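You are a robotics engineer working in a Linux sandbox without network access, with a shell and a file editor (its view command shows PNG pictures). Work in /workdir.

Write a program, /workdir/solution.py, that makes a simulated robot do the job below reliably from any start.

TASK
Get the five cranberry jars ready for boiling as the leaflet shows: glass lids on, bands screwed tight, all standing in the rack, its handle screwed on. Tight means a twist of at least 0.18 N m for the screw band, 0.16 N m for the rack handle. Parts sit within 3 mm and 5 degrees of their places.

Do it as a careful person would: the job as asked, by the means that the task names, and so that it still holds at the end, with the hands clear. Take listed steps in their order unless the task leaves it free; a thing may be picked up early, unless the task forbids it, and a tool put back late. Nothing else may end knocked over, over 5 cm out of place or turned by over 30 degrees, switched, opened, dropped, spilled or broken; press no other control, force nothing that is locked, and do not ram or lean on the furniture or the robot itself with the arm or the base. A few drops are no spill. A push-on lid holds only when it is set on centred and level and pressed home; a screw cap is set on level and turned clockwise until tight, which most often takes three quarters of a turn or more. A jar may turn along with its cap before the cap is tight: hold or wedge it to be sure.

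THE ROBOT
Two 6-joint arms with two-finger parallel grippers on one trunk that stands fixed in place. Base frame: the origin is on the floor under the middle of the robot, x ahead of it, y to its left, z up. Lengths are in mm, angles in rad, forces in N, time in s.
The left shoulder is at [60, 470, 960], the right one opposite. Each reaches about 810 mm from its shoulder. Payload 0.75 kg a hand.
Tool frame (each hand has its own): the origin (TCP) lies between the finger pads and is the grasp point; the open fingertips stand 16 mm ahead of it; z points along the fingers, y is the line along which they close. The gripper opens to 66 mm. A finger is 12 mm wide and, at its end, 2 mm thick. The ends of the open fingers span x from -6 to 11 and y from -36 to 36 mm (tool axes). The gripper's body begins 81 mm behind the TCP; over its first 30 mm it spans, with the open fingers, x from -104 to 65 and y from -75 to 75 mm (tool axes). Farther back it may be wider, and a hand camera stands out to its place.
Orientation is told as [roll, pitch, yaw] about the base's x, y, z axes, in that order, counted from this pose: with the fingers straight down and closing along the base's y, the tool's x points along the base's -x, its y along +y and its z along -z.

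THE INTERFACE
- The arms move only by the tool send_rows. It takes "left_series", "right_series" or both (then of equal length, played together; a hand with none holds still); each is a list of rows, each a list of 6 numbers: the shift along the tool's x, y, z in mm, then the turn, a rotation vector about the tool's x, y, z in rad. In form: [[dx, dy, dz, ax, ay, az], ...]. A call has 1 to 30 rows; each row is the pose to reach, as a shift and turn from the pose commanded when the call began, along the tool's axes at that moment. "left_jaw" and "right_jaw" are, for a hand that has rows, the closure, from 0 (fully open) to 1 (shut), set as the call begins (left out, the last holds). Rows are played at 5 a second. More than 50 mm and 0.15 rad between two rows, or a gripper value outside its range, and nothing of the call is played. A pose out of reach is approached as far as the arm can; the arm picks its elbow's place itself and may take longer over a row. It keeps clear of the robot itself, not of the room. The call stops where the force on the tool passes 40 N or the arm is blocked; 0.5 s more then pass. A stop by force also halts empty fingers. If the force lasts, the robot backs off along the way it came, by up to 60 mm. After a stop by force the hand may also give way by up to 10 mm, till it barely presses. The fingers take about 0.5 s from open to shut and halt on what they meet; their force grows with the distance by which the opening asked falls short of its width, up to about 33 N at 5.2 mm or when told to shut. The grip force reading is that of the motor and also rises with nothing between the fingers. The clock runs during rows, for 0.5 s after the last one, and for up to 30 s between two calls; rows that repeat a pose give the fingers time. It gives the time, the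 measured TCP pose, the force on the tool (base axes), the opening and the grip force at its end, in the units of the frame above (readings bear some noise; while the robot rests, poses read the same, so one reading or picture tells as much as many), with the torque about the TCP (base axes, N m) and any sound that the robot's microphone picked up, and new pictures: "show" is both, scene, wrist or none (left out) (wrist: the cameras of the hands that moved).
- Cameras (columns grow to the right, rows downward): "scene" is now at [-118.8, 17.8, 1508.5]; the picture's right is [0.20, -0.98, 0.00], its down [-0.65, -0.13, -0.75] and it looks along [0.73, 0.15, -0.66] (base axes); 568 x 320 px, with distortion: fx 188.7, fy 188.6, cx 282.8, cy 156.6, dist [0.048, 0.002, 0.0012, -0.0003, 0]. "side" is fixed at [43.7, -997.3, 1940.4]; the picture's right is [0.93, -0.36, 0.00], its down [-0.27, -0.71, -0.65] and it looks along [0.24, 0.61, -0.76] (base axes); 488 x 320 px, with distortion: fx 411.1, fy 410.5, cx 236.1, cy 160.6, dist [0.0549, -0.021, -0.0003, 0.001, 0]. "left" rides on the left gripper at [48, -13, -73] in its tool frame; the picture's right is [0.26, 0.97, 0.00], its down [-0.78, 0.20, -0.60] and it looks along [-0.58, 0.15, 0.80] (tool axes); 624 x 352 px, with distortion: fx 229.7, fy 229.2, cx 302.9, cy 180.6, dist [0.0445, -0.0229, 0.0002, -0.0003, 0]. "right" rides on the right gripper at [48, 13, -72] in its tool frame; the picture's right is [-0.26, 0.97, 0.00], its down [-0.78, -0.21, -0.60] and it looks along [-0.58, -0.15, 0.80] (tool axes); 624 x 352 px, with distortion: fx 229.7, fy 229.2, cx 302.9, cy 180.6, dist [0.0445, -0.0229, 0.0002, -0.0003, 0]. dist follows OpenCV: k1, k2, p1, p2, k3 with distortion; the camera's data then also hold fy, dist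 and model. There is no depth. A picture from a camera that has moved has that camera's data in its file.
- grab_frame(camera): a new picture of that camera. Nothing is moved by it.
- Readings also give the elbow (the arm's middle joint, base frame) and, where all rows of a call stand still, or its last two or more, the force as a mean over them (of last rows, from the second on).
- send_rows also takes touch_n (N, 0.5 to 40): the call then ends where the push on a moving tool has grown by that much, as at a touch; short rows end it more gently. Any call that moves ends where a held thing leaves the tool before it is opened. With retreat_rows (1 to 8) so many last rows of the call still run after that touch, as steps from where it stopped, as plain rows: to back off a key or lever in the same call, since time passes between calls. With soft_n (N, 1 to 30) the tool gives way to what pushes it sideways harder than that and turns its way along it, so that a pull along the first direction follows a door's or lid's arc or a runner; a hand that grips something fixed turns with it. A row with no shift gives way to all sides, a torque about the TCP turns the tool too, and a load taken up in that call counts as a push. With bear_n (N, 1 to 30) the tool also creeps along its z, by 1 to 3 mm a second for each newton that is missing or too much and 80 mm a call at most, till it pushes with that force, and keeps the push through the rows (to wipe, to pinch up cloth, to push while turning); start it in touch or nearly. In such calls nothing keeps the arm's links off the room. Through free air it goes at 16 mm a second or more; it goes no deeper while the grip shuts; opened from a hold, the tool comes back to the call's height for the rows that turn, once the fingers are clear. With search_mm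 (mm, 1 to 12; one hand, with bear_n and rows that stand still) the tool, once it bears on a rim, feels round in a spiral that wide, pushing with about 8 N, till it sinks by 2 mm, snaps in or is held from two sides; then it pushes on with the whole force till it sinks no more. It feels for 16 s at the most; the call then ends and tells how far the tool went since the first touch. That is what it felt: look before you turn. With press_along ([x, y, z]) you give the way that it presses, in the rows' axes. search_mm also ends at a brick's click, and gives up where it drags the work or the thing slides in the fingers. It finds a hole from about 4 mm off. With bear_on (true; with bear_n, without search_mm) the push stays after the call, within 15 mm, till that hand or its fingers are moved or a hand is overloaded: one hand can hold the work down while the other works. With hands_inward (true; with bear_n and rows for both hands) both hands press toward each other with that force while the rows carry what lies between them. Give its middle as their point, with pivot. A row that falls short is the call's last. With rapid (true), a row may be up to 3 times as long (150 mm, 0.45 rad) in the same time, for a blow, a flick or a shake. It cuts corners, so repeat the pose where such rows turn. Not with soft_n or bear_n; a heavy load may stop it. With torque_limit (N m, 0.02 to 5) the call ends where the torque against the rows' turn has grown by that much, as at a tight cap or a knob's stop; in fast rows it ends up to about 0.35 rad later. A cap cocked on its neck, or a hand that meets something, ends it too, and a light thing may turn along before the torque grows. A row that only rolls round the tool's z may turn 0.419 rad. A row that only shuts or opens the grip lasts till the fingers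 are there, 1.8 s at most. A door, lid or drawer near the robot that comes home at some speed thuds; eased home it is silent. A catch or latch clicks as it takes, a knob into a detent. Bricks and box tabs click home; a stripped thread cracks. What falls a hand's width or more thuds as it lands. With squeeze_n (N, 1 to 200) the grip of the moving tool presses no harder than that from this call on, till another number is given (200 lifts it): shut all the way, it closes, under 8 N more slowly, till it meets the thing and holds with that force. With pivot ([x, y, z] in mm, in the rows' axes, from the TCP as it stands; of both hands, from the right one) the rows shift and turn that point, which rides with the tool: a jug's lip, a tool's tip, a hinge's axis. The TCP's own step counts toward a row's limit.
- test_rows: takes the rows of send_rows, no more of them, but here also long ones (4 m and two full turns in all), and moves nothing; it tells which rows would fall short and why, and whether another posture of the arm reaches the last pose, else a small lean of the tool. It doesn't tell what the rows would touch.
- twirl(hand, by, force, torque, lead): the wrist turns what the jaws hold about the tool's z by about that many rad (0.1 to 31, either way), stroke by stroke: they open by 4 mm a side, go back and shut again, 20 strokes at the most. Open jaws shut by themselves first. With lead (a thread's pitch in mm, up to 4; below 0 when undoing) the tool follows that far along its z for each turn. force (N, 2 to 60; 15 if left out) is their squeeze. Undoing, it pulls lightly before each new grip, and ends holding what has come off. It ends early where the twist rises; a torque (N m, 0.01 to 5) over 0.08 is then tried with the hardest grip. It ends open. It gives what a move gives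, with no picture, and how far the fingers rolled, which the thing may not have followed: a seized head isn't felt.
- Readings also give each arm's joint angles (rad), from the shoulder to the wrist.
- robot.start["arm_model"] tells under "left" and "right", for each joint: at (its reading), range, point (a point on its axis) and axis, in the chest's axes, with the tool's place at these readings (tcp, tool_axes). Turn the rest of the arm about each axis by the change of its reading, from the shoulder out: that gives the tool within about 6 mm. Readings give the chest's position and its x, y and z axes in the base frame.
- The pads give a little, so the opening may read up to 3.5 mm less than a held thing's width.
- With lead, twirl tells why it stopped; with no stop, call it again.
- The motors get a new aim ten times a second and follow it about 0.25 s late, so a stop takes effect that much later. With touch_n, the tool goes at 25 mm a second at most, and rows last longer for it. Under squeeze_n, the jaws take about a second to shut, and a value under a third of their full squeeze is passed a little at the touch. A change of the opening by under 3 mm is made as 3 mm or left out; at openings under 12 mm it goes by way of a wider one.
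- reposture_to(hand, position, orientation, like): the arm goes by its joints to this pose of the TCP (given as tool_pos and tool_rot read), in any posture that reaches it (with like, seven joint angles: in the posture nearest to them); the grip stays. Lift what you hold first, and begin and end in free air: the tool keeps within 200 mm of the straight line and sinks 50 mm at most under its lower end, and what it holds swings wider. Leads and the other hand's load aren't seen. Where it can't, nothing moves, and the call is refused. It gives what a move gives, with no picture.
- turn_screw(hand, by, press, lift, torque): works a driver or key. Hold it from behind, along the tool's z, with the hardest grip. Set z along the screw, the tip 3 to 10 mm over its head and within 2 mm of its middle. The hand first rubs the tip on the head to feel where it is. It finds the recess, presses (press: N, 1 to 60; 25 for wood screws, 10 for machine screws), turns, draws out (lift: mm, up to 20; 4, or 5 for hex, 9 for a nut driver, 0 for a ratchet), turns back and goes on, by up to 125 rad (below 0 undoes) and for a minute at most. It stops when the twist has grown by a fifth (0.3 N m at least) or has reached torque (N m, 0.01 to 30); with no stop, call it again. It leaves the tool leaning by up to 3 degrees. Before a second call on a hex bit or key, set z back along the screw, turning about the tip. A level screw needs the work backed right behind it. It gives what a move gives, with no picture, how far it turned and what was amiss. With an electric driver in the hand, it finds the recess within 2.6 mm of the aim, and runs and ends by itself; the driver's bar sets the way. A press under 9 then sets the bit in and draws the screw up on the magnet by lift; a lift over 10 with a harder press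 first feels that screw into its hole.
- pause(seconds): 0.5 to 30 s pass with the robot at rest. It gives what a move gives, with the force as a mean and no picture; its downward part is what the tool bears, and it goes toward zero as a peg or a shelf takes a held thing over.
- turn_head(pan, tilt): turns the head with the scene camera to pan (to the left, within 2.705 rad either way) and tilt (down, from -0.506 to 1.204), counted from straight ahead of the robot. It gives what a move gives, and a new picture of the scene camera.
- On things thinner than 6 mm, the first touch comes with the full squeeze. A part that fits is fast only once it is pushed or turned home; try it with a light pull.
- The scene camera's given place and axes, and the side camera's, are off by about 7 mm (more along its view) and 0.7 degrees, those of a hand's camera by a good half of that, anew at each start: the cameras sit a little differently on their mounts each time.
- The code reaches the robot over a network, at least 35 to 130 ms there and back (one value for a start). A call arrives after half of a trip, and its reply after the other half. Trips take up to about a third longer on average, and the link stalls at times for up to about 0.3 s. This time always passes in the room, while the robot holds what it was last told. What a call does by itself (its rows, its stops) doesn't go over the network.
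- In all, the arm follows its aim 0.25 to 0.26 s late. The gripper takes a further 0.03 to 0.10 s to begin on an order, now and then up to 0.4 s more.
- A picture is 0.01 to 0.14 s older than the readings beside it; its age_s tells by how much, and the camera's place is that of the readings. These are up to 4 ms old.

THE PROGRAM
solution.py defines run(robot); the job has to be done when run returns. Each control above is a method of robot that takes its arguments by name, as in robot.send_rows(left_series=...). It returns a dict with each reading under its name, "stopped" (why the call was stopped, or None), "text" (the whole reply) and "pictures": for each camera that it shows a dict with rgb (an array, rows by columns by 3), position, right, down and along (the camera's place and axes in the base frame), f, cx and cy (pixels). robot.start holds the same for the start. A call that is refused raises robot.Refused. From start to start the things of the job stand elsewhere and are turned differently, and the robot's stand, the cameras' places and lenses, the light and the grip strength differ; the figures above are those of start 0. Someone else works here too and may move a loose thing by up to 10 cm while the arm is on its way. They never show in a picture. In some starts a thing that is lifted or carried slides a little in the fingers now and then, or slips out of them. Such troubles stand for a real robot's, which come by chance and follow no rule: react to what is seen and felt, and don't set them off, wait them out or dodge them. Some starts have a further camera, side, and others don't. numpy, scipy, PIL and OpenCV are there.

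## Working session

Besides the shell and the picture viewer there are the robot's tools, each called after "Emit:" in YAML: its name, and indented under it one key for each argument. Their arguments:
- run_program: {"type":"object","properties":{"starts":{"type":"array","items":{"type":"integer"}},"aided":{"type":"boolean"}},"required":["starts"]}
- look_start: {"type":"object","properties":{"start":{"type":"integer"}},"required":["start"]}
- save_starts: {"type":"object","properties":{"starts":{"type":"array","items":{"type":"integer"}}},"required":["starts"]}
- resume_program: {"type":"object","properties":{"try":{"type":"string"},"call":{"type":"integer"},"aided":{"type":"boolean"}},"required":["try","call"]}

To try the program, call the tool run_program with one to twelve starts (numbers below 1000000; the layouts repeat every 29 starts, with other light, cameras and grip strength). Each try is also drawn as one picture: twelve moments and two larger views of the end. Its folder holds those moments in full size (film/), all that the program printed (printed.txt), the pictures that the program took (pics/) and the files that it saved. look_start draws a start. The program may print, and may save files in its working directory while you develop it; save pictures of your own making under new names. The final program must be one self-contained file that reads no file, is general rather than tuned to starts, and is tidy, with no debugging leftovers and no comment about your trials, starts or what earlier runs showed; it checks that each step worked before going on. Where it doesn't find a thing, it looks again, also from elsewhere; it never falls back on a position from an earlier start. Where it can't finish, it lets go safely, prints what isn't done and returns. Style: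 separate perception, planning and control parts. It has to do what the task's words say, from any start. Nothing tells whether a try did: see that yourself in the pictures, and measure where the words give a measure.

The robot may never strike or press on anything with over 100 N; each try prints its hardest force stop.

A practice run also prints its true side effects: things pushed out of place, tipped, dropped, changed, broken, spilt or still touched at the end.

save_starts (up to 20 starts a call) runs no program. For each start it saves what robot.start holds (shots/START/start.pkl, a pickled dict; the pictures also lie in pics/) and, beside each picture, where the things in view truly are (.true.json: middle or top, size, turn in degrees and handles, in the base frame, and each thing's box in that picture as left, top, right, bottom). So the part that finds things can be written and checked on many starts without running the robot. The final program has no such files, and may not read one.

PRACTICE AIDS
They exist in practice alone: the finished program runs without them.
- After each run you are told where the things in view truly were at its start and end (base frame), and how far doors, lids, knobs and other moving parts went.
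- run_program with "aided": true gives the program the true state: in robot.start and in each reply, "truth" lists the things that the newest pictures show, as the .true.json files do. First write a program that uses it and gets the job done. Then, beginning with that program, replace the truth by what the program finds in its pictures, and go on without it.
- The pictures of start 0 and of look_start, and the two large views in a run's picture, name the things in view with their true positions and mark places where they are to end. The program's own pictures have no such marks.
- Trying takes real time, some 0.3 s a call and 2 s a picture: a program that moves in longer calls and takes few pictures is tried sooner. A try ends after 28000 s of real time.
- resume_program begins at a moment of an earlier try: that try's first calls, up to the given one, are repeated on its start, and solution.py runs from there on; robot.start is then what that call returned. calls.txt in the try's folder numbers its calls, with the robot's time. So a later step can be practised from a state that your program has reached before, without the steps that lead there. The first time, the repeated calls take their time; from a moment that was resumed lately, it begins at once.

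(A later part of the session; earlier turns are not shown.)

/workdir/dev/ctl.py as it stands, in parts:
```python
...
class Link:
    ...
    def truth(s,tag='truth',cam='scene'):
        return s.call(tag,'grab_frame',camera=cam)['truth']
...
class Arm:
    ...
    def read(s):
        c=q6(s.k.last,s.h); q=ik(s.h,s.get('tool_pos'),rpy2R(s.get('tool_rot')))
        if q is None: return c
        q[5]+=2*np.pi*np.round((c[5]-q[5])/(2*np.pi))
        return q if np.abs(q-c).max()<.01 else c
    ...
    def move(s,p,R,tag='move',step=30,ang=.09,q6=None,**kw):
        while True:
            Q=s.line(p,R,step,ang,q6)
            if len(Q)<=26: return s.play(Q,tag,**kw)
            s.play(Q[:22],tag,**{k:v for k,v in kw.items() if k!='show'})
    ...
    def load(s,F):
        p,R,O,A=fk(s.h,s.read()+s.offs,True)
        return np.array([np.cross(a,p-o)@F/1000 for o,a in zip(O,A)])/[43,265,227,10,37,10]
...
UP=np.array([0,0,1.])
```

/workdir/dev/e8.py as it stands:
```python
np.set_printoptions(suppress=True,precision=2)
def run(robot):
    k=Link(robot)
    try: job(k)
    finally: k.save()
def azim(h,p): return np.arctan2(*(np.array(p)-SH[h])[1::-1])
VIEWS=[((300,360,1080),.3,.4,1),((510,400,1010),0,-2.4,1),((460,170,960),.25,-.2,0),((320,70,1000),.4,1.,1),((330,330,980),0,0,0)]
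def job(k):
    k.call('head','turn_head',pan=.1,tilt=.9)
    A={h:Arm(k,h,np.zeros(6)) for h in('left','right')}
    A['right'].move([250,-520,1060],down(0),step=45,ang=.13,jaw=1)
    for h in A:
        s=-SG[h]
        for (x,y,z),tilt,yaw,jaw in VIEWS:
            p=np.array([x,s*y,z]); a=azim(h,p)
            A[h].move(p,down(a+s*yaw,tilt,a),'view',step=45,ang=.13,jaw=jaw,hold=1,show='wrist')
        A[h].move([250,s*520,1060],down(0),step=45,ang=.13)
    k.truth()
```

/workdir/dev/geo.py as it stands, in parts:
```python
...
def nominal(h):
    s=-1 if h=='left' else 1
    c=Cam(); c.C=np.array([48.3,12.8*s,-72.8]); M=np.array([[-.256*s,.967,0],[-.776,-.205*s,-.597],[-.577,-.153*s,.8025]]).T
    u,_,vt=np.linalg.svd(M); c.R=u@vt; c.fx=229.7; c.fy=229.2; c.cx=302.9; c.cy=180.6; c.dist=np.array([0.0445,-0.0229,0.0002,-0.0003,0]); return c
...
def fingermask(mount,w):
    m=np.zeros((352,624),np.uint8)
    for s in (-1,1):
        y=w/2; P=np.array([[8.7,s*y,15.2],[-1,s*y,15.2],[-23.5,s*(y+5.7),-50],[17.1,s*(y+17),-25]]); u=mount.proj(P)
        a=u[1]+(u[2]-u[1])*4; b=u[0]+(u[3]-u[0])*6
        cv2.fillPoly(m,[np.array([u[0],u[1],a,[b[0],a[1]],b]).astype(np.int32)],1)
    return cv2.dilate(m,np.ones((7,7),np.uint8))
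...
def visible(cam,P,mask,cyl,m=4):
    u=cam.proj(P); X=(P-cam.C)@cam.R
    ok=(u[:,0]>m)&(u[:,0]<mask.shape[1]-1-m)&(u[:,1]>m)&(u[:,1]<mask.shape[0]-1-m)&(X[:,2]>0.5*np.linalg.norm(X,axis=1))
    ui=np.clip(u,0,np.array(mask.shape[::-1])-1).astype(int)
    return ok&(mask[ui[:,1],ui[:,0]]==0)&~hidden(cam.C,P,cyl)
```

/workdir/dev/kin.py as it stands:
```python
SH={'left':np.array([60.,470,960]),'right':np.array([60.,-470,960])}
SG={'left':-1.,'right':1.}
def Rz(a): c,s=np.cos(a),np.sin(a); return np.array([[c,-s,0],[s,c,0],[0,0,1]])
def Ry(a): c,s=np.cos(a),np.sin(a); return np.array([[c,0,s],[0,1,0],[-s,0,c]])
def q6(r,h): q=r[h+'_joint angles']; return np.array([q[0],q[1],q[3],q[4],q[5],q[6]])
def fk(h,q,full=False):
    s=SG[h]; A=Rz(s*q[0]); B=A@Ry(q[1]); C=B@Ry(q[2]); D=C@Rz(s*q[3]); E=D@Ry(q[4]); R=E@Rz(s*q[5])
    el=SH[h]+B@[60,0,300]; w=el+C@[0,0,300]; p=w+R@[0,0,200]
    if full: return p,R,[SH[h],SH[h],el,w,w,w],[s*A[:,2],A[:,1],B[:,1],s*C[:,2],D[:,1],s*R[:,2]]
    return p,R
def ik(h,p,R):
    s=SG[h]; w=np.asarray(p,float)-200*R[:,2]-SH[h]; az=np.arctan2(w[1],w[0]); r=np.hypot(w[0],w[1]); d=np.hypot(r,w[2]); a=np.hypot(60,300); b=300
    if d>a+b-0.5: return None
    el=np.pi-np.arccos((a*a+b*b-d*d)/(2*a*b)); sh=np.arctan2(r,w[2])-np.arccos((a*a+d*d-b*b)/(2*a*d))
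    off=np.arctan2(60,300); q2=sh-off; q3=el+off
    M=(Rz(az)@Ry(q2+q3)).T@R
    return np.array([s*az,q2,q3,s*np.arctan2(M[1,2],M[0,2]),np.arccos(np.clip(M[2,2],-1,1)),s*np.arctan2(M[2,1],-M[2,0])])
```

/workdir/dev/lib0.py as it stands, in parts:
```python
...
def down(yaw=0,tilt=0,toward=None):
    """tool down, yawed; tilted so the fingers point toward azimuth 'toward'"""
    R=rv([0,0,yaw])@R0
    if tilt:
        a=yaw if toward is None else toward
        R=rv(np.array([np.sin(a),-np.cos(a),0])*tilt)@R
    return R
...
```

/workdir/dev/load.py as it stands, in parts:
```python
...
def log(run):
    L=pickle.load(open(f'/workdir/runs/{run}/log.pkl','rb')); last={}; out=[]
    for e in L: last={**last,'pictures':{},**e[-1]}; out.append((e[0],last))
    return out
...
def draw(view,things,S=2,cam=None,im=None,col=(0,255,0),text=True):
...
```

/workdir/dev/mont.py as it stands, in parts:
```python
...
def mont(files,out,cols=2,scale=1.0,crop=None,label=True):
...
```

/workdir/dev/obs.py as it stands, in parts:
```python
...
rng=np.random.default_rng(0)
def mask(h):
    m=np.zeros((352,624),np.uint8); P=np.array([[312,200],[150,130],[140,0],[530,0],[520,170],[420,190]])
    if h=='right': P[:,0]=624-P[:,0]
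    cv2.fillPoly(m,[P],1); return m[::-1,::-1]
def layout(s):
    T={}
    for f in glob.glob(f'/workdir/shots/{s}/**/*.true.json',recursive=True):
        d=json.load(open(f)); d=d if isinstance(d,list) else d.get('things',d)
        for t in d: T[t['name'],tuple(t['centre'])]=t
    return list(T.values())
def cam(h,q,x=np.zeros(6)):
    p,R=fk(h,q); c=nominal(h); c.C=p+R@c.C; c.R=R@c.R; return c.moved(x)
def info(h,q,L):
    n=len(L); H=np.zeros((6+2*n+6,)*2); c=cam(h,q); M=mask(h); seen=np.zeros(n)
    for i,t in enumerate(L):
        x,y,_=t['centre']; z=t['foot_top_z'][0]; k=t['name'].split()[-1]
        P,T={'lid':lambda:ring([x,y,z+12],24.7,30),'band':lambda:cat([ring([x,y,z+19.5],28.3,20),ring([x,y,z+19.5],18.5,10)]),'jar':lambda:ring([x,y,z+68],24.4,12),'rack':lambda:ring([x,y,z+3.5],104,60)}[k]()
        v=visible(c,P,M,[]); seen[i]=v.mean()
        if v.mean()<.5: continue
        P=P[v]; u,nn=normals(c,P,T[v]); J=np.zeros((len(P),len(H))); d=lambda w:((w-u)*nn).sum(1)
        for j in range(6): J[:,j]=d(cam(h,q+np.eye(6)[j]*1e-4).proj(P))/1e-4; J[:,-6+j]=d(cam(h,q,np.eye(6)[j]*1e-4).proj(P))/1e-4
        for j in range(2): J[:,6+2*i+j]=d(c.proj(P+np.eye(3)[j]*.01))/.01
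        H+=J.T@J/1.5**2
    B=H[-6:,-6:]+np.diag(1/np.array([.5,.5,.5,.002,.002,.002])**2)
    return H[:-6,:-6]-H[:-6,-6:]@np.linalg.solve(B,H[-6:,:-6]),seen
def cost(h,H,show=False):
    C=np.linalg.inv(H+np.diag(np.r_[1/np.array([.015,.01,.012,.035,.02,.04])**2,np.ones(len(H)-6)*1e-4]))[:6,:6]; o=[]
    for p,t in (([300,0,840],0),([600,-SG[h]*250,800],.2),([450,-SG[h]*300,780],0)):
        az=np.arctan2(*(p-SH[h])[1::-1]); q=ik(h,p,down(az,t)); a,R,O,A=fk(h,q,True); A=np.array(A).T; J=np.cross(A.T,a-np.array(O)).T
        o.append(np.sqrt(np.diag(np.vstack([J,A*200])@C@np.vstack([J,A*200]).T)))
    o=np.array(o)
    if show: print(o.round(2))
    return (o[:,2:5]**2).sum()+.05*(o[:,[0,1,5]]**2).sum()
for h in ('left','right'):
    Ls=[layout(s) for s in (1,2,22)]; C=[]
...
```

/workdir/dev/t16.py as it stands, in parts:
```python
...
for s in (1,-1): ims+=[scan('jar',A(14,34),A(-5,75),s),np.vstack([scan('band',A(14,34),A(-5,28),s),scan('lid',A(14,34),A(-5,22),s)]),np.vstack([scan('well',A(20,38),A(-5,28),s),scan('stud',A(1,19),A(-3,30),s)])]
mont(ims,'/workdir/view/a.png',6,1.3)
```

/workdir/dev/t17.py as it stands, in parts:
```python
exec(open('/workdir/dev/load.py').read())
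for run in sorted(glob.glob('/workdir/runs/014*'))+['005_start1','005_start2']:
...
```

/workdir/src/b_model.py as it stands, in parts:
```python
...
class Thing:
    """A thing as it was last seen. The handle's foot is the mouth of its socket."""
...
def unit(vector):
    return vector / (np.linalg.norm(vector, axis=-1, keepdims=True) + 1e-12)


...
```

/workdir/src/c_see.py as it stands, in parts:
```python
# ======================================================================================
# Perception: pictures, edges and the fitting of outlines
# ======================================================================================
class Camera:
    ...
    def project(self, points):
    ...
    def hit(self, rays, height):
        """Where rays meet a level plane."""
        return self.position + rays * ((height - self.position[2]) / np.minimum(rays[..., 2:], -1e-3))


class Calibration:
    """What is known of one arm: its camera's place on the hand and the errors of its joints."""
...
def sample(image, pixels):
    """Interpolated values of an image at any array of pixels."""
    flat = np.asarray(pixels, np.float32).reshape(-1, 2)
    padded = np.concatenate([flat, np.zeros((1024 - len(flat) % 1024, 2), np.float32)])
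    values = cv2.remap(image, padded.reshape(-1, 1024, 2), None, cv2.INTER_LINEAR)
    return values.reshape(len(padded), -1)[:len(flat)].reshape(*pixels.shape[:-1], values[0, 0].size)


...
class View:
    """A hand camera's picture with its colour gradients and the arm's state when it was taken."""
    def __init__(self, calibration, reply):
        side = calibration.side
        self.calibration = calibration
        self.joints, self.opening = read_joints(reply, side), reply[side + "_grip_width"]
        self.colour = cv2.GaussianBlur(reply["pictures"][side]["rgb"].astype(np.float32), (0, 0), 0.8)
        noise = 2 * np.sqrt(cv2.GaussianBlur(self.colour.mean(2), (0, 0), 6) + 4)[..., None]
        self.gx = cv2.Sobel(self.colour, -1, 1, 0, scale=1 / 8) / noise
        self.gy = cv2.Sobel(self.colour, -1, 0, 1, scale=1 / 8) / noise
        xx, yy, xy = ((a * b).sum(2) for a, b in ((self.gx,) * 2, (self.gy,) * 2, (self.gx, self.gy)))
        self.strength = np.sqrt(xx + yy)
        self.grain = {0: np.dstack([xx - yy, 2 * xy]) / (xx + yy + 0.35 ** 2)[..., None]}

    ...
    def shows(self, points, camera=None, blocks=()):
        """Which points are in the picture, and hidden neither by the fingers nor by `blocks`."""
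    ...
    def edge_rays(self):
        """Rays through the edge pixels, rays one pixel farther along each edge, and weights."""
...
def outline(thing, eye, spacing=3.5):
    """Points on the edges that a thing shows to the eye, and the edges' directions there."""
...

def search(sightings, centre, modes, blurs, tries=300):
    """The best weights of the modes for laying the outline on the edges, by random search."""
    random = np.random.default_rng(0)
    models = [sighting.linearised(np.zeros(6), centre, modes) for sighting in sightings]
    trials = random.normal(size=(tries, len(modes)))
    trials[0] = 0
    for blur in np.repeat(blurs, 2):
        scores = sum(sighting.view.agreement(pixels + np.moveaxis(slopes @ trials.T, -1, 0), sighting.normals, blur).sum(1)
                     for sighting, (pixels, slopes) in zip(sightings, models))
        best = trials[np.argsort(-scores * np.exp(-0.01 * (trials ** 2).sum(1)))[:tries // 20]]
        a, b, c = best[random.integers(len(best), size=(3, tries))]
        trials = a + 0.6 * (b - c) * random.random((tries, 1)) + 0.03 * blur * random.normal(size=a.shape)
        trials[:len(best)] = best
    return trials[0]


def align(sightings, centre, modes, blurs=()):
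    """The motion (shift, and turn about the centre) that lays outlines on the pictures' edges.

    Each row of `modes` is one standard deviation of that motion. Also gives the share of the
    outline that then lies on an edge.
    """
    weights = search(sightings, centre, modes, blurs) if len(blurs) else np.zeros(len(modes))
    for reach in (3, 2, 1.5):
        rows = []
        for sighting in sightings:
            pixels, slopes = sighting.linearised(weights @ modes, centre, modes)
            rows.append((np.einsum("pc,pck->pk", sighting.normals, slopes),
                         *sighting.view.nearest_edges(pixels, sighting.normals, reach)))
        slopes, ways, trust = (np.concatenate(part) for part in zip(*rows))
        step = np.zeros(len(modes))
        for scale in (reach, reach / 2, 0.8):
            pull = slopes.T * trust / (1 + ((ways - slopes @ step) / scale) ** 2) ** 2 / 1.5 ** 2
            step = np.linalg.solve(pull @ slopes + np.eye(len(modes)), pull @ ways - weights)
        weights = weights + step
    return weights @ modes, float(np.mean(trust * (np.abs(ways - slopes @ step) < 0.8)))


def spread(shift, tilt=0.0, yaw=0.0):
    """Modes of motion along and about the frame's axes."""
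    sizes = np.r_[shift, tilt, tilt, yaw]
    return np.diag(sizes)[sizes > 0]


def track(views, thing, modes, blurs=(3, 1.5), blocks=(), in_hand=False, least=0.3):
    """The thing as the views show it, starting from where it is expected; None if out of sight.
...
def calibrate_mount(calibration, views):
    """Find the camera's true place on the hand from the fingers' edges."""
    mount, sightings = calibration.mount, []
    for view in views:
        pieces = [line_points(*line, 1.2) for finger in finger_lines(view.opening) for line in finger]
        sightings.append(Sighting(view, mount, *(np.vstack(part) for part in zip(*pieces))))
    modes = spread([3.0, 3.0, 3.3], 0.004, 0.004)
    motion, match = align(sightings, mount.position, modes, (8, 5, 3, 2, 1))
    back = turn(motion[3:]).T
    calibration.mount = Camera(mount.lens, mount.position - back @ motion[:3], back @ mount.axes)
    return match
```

```bash
cd /workdir && python3 - <<'E'
s=open('src/c_see.py').read()
s=s.replace("def align(sightings, centre, modes, blurs=()):","def align(sightings, centre, modes, blurs=(), tries=300):").replace("search(sightings, centre, modes, blurs) if","search(sightings, centre, modes, blurs, tries) if").replace("blurs, tries=300):\n    \"\"\"The best","blurs, tries):\n    \"\"\"The best")
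s=s.replace("spread([3.0, 3.0, 3.3], 0.004, 0.004)","spread([4.0, 4.0, 4.0], 0.004, 0.004)").replace("(8, 5, 3, 2, 1))","(8, 5, 3, 2, 1), tries=2000)")
open('src/c_see.py','w').write(s)
E
cat > src/d_find.py <<'E'
# ======================================================================================
# Perception: finding things, and the errors of the joints
# ======================================================================================

CELL = 2.0  # size of a cell in the maps of the workspace
MAP_SIZE = tuple(((WORKSPACE[1] - WORKSPACE[0]) / CELL).astype(int))


def vote_map(camera, edges, shape, height, blur=3.0):
    """For each cell, about the share of a shape's circles that shows with its foot there."""
    rays, onward, weights = edges
    votes, length = np.zeros(np.prod(MAP_SIZE)), 0.0
    for radius, z, part in shape.rings:
        points = camera.hit(rays, height + z)
        steps = camera.hit(onward, height + z) - points
        worth = weights * np.minimum(np.linalg.norm(steps, axis=1), 5.0)
        across = np.cross(unit(steps), UP)
        for outward in (across, -across):
            centres = points - radius * outward
            near = ((camera.position - centres) * outward).sum(1) > 0
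            cells = np.round((centres[:, :2] - WORKSPACE[0]) / CELL).astype(int)
            valid = ((cells >= 0) & (cells < MAP_SIZE)).all(1) & ((part == "all") | (near != (part == "far")))
            votes += np.bincount(np.ravel_multi_index(cells[valid].T, MAP_SIZE), worth[valid], len(votes))
        length += np.pi * radius * (2 if part == "all" else 1)
    return ndimage.gaussian_filter(votes.reshape(MAP_SIZE), blur / CELL) * 2 * np.pi * (blur / CELL) ** 2 / length


def peaks(scores, least, most):
    """The cells that score best within their surroundings, best first."""
    cells = np.argwhere((scores == ndimage.maximum_filter(scores, 15)) & (scores > least))
    return cells[np.argsort(-scores[tuple(cells.T)])[:most]]


def cell_point(cell, height):
    return np.r_[WORKSPACE[0] + CELL * cell, height]


def surface_colours(view, thing, bands, camera=None):
    """The colours seen on a thing along circles (radius, height, whether the near part only)."""
    camera = camera or view.camera
    rings = tuple((radius, height, "facing" if wall else "all") for radius, height, wall in bands)
    points = outline(Thing(Shape("probe", 0, 0, rings, ()), thing.foot, thing.axis), camera.position)[0]
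    return sample(view.colour, camera.project(points[view.shows(points, camera)]))
E
cat > dev/t18.py <<'E'
exec(open('/workdir/dev/load.py').read())
L=log(sys.argv[1]); ims=[]
for h in SIDES:
    c=Calibration(h,L[0][1]); R=[r for t,r in L if h in r['pictures'] and r[h+'_grip_width']>60]; V=[View(c,r) for r in R]; calibrate_mount(c,V[:3])
    for v in V[1:3]:
        t=time.time(); e=v.edge_rays(); o=[]
        for s in (JAR,LID,BAND,WELL):
            m=vote_map(v.camera,e,s,750)
            for cell in peaks(m,.2,9):
                th=track([v],Thing(s,cell_point(cell,750)),spread([3,3,5],.02),blurs=(2,))
                if th is not None and th.match>.4: o.append(th); print(s.name,m[tuple(cell)].round(2),round(th.match,2),th.foot.round(),end=' | ')
        print(len(e[0]),time.time()-t); ims.append(draw(v,o,1.5))
mont(ims,'view/a.png',2)
E
python3 dev/t18.py 014_start47
```

```text
jar 0.53 0.54 [618. 286. 750.] | jar 0.46 0.7 [526. 279. 752.] | jar 0.34 0.53 [597. 383. 750.] | lid 0.96 0.49 [503. 149. 749.] | lid 0.58 0.5 [585. 171. 750.] | lid 0.54 0.46 [555. 298. 749.] | lid 0.46 0.42 [508.  65. 751.] | lid 0.45 0.47 [ 675. -224.  743.] | lid 0.43 0.71 [636. 418. 749.] | lid 0.42 0.43 [ 568. -123.  748.] | band 0.76 0.45 [507. 149. 752.] | band 0.43 0.48 [586. 174. 750.] | band 0.42 0.51 [557. 297. 749.] | well 0.94 0.55 [506. 147. 752.] | well 0.54 0.59 [586. 172. 751.] | well 0.49 0.55 [506.  63. 755.] | well 0.46 0.62 [554. 298. 752.] | well 0.41 0.57 [637. 103. 752.] | well 0.4 0.47 [666. 308. 749.] | well 0.38 0.5 [588.  33. 753.] | well 0.25 0.55 [643. 425. 750.] | 24000 0.28467321395874023
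jar 0.56 0.57 [554. 290. 751.] | jar 0.3 0.68 [546. 378. 750.] | lid 0.54 0.46 [470. 286. 750.] | lid 0.54 0.5 [446. 402. 748.] | lid 0.47 0.51 [546. 291. 749.] | lid 0.37 0.41 [620. 278. 748.] | lid 0.35 0.42 [605. 281. 762.] | lid 0.32 0.45 [538. 377. 748.] | lid 0.3 0.43 [489. 543. 748.] | band 0.84 0.91 [458. 285. 755.] | band 0.66 0.91 [444. 396. 752.] | well 0.55 0.65 [463. 283. 745.] | well 0.4 0.45 [608. 278. 750.] | well 0.39 0.49 [447. 397. 746.] | well 0.32 0.48 [614. 178. 751.] | well 0.28 0.42 [668. 106. 752.] | well 0.26 0.73 [598. 386. 749.] | well 0.26 0.42 [531. 153. 751.] | well 0.25 0.42 [616.  35. 753.] | 16862 0.27458620071411133
lid 0.98 0.76 [ 549. -257.  754.] | lid 0.87 0.81 [532. -87. 748.] | lid 0.8 0.73 [ 626. -168.  751.] | lid 0.76 0.7 [ 645. -247.  752.] | lid 0.67 0.75 [639. -89. 749.] | lid 0.3 0.44 [613. 110. 750.] | lid 0.28 0.61 [565.  43. 750.] | band 0.72 0.92 [444. -99. 749.] | band 0.33 0.97 [ 456. -184.  750.] | band 0.24 0.49 [603. 100. 750.] | well 0.46 0.71 [446. -93. 733.] | well 0.28 0.69 [605.  99. 749.] | well 0.24 0.53 [ 456. -184.  744.] | well 0.22 0.67 [615. 117. 735.] | 20241 0.2638866901397705
lid 0.67 0.79 [ 537. -247.  749.] | lid 0.6 0.79 [ 611. -158.  749.] | lid 0.59 0.77 [ 629. -236.  750.] | lid 0.57 0.49 [ 462. -262.  747.] | lid 0.48 0.7 [621. -82. 750.] | lid 0.4 0.63 [ 449. -173.  750.] | lid 0.28 0.64 [ 527. -401.  749.] | band 0.84 0.92 [ 455. -259.  749.] | band 0.45 0.93 [ 442. -174.  749.] | band 0.27 0.42 [ 623. -243.  752.] | well 0.48 0.49 [ 456. -260.  748.] | well 0.29 0.64 [ 440. -173.  748.] | 13288 0.2017967700958252
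```

View /workdir/view/a.png

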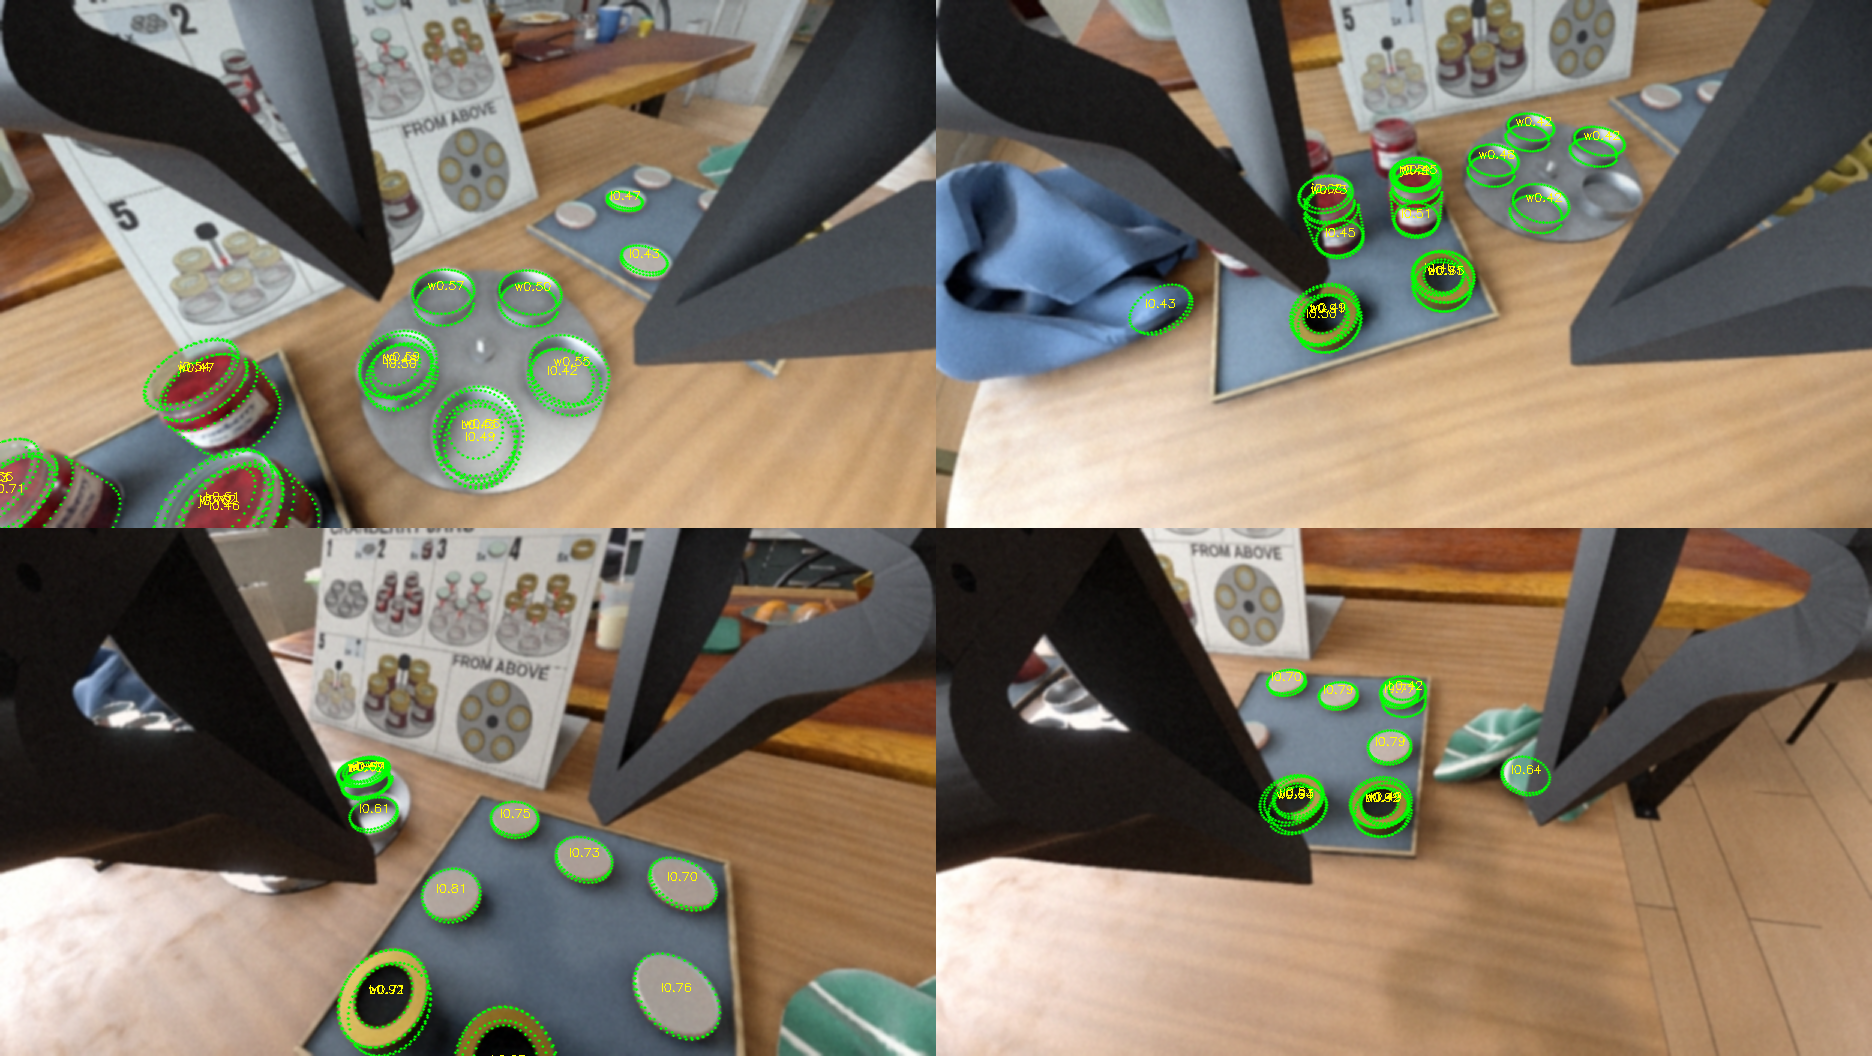

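```bash
cd /workdir && python3 - <<'E'
s=open('dev/obs.py').read(); s=s[:s.index("for h in ('left','right'):")]
s=s.replace("def layout","import geo\nMK={h:cv2.dilate(geo.fingermask(nominal(h),66),np.ones((17,17),np.uint8)) for h in SH}\ndef mask(h): return MK[h]\ndef layout")
s=s.replace("if v.mean()<.5: continue","if v.mean()<.5 or np.linalg.norm(P[0]-c.C)>450: continue")
s+='''
G=np.array([[x,y,770.] for x in range(280,661,30) for y in range(-130,541,30)]); Wt=np.where((G[:,0]>420)&(G[:,1]>30),1,np.where(G[:,0]>420,.6,np.where(G[:,1]>200,.5,.1)))
def cover(q):
    c=cam('left',q); v=np.ones(len(G),bool)
    for d in ([22,0,0],[-22,0,0],[0,22,0],[0,-22,0]): v&=visible(c,G+d,MK['left'],[])
    d=np.linalg.norm(G-c.C,axis=1); return v&(d<440)&((c.C[2]-770)/d>.62)
Ls={h:[layout(s) for s in (1,2,22)] for h in SH}; C=[]
while len(C)<500:
    p=np.array([rng.uniform(300,600),rng.uniform(-20,520),rng.choice([950,980,1020,1060])]).round(-1); yaw=round(rng.uniform(-1.7,1.7),1); tilt=rng.choice([0,0,.15,.3]); az=np.arctan2(*(p-SH['left'])[1::-1])
    q=ik('left',p,down(az+yaw,tilt,az))
    if q is None or q[2]<.6 or q[2]>2.2 or q[4]<.5 or q[4]>1.85: continue
    cv=cover(q)
    if (cv*Wt).sum()/Wt.sum()<.25: continue
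    C.append((p,yaw,tilt,q,[(h,info(h,q,L)[0]) for h in SH for L in Ls[h][:2]],cv))
def tot(ch):
    n=sum(C[i][5]*1 for i in ch); u=((n<1)*Wt).sum()/Wt.sum(),((n<2)*Wt).sum()/Wt.sum()
    return np.mean([cost(C[0][4][l][0],sum(C[i][4][l][1] for i in ch)) for l in range(4)])+25*u[0]+5*u[1],u
ch=[]
for n in range(5):
    ch.append(min(range(len(C)),key=lambda i:tot(ch+[i])[0]))
    for r in list(range(len(ch)))*2: ch[r]=min(range(len(C)),key=lambda i:tot(ch[:r]+ch[r+1:]+[i])[0])
    if n>=3:
        print(n+1,np.round(tot(ch)[1],2)); cost('left',sum(C[i][4][0][1] for i in ch),True); cost('right',sum(C[i][4][2][1] for i in ch),True)
        for i in ch: print('  ',*C[i][:3],C[i][3].round(2))
        for r in sum(C[i][5]*1 for i in ch).reshape(13,-1)[::-1,::-1]: print(''.join(map(str,r)))
'''
open('dev/obs2.py','w').write(s)
E
time python3 dev/obs2.py
```

```text
4 [0.11 0.61]
[[6.69 3.5  0.58 0.48 0.46 2.89]
 [3.21 7.68 0.64 0.38 0.5  2.88]
 [2.67 5.57 0.47 0.36 0.49 2.88]]
[[6.78 3.54 0.63 0.54 0.53 2.94]
 [3.25 7.77 0.68 0.44 0.55 2.93]
 [2.7  5.64 0.52 0.42 0.54 2.93]]
   [460.  50. 950.] 0.6 0.15 [0.81 0.76 0.77 0.   1.46 0.6 ]
   [540. 520. 980.] -1.6 0.0 [-0.1   0.45  1.21 -0.    1.49 -1.6 ]
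   [440. 130. 980.] 0.7 0.0 [ 0.73  0.56  1.02 -0.    1.56  0.7 ]
   [330. 270. 980.] 0.7 0.0 [ 0.64 -0.04  1.89 -0.    1.29  0.7 ]
11101111121111121111000
11111112222211121111000
11112222332111111110000
11122223332211211110000
11113223332222211111011
11111223333222221122222
01111222332222222232211
01111122221111112110000
01111122221111111110000
11121222111111111000000
11222111111110000000000
11222111110000000000000
11122110000000000000000
5 [0.05 0.34]
[[6.7  3.54 0.66 0.54 0.53 2.9 ]
 [3.24 7.69 0.72 0.44 0.54 2.9 ]
 [2.75 5.59 0.53 0.42 0.53 2.89]]
[[6.77 3.54 0.6  0.45 0.43 2.93]
 [3.25 7.77 0.65 0.37 0.45 2.93]
 [2.71 5.63 0.49 0.35 0.44 2.93]]
   [420.  40. 950.] -0.1 0.0 [ 0.87  0.83  0.63 -0.    1.68 -0.1 ]
   [540. 520. 980.] -1.6 0.0 [-0.1   0.45  1.21 -0.    1.49 -1.6 ]
   [410. 210. 980.] 0.2 0.0 [ 0.64  0.28  1.46 -0.    1.4   0.2 ]
   [ 380.  280. 1020.] 0.7 0.0 [ 0.54  0.05  1.65 -0.    1.45  0.7 ]
   [380.   0. 980.] 0.9 0.15 [ 0.97  0.7   0.77 -0.    1.51  0.9 ]
11101111122222222111220
11111122232222122212221
11222222232222222112221
11233322222222211122211
12223332221222222222211
22212222431122223322211
12211222333232223222210
02212223333333222222111
12211113333332223331111
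11221111222112222333110
11221111111111000022200
11222100001000000001110
11121000000000000000111
real	0m36.287s
user	0m36.416s
sys	0m0.068s
```

```bash
cd /workdir && python3 - <<'E'
s=open('dev/e8.py').read()
import re
s=re.sub(r"VIEWS=.*","VIEWS=[((540,520,980),0,-1.6,0),((410,210,980),0,.2,0),((420,40,950),0,-.1,0),((380,0,980),.15,.9,0),((380,280,1020),0,.7,0),((290,440,1020),0,.1,0)]",s)
s=s.replace("A['right'].move([250,-520,1060],down(0),step=45,ang=.13,jaw=1)","A['right'].move([290,-440,1020],down(0),step=45,ang=.13)").replace("        A[h].move([250,s*520,1060],down(0),step=45,ang=.13)\n","").replace("    k.truth()\n","")
open('dev/e8.py','w').write(s)
E
cat dev/lib0.py dev/kin.py dev/ctl.py dev/e8.py > solution.py
```

```text
(no output)
```

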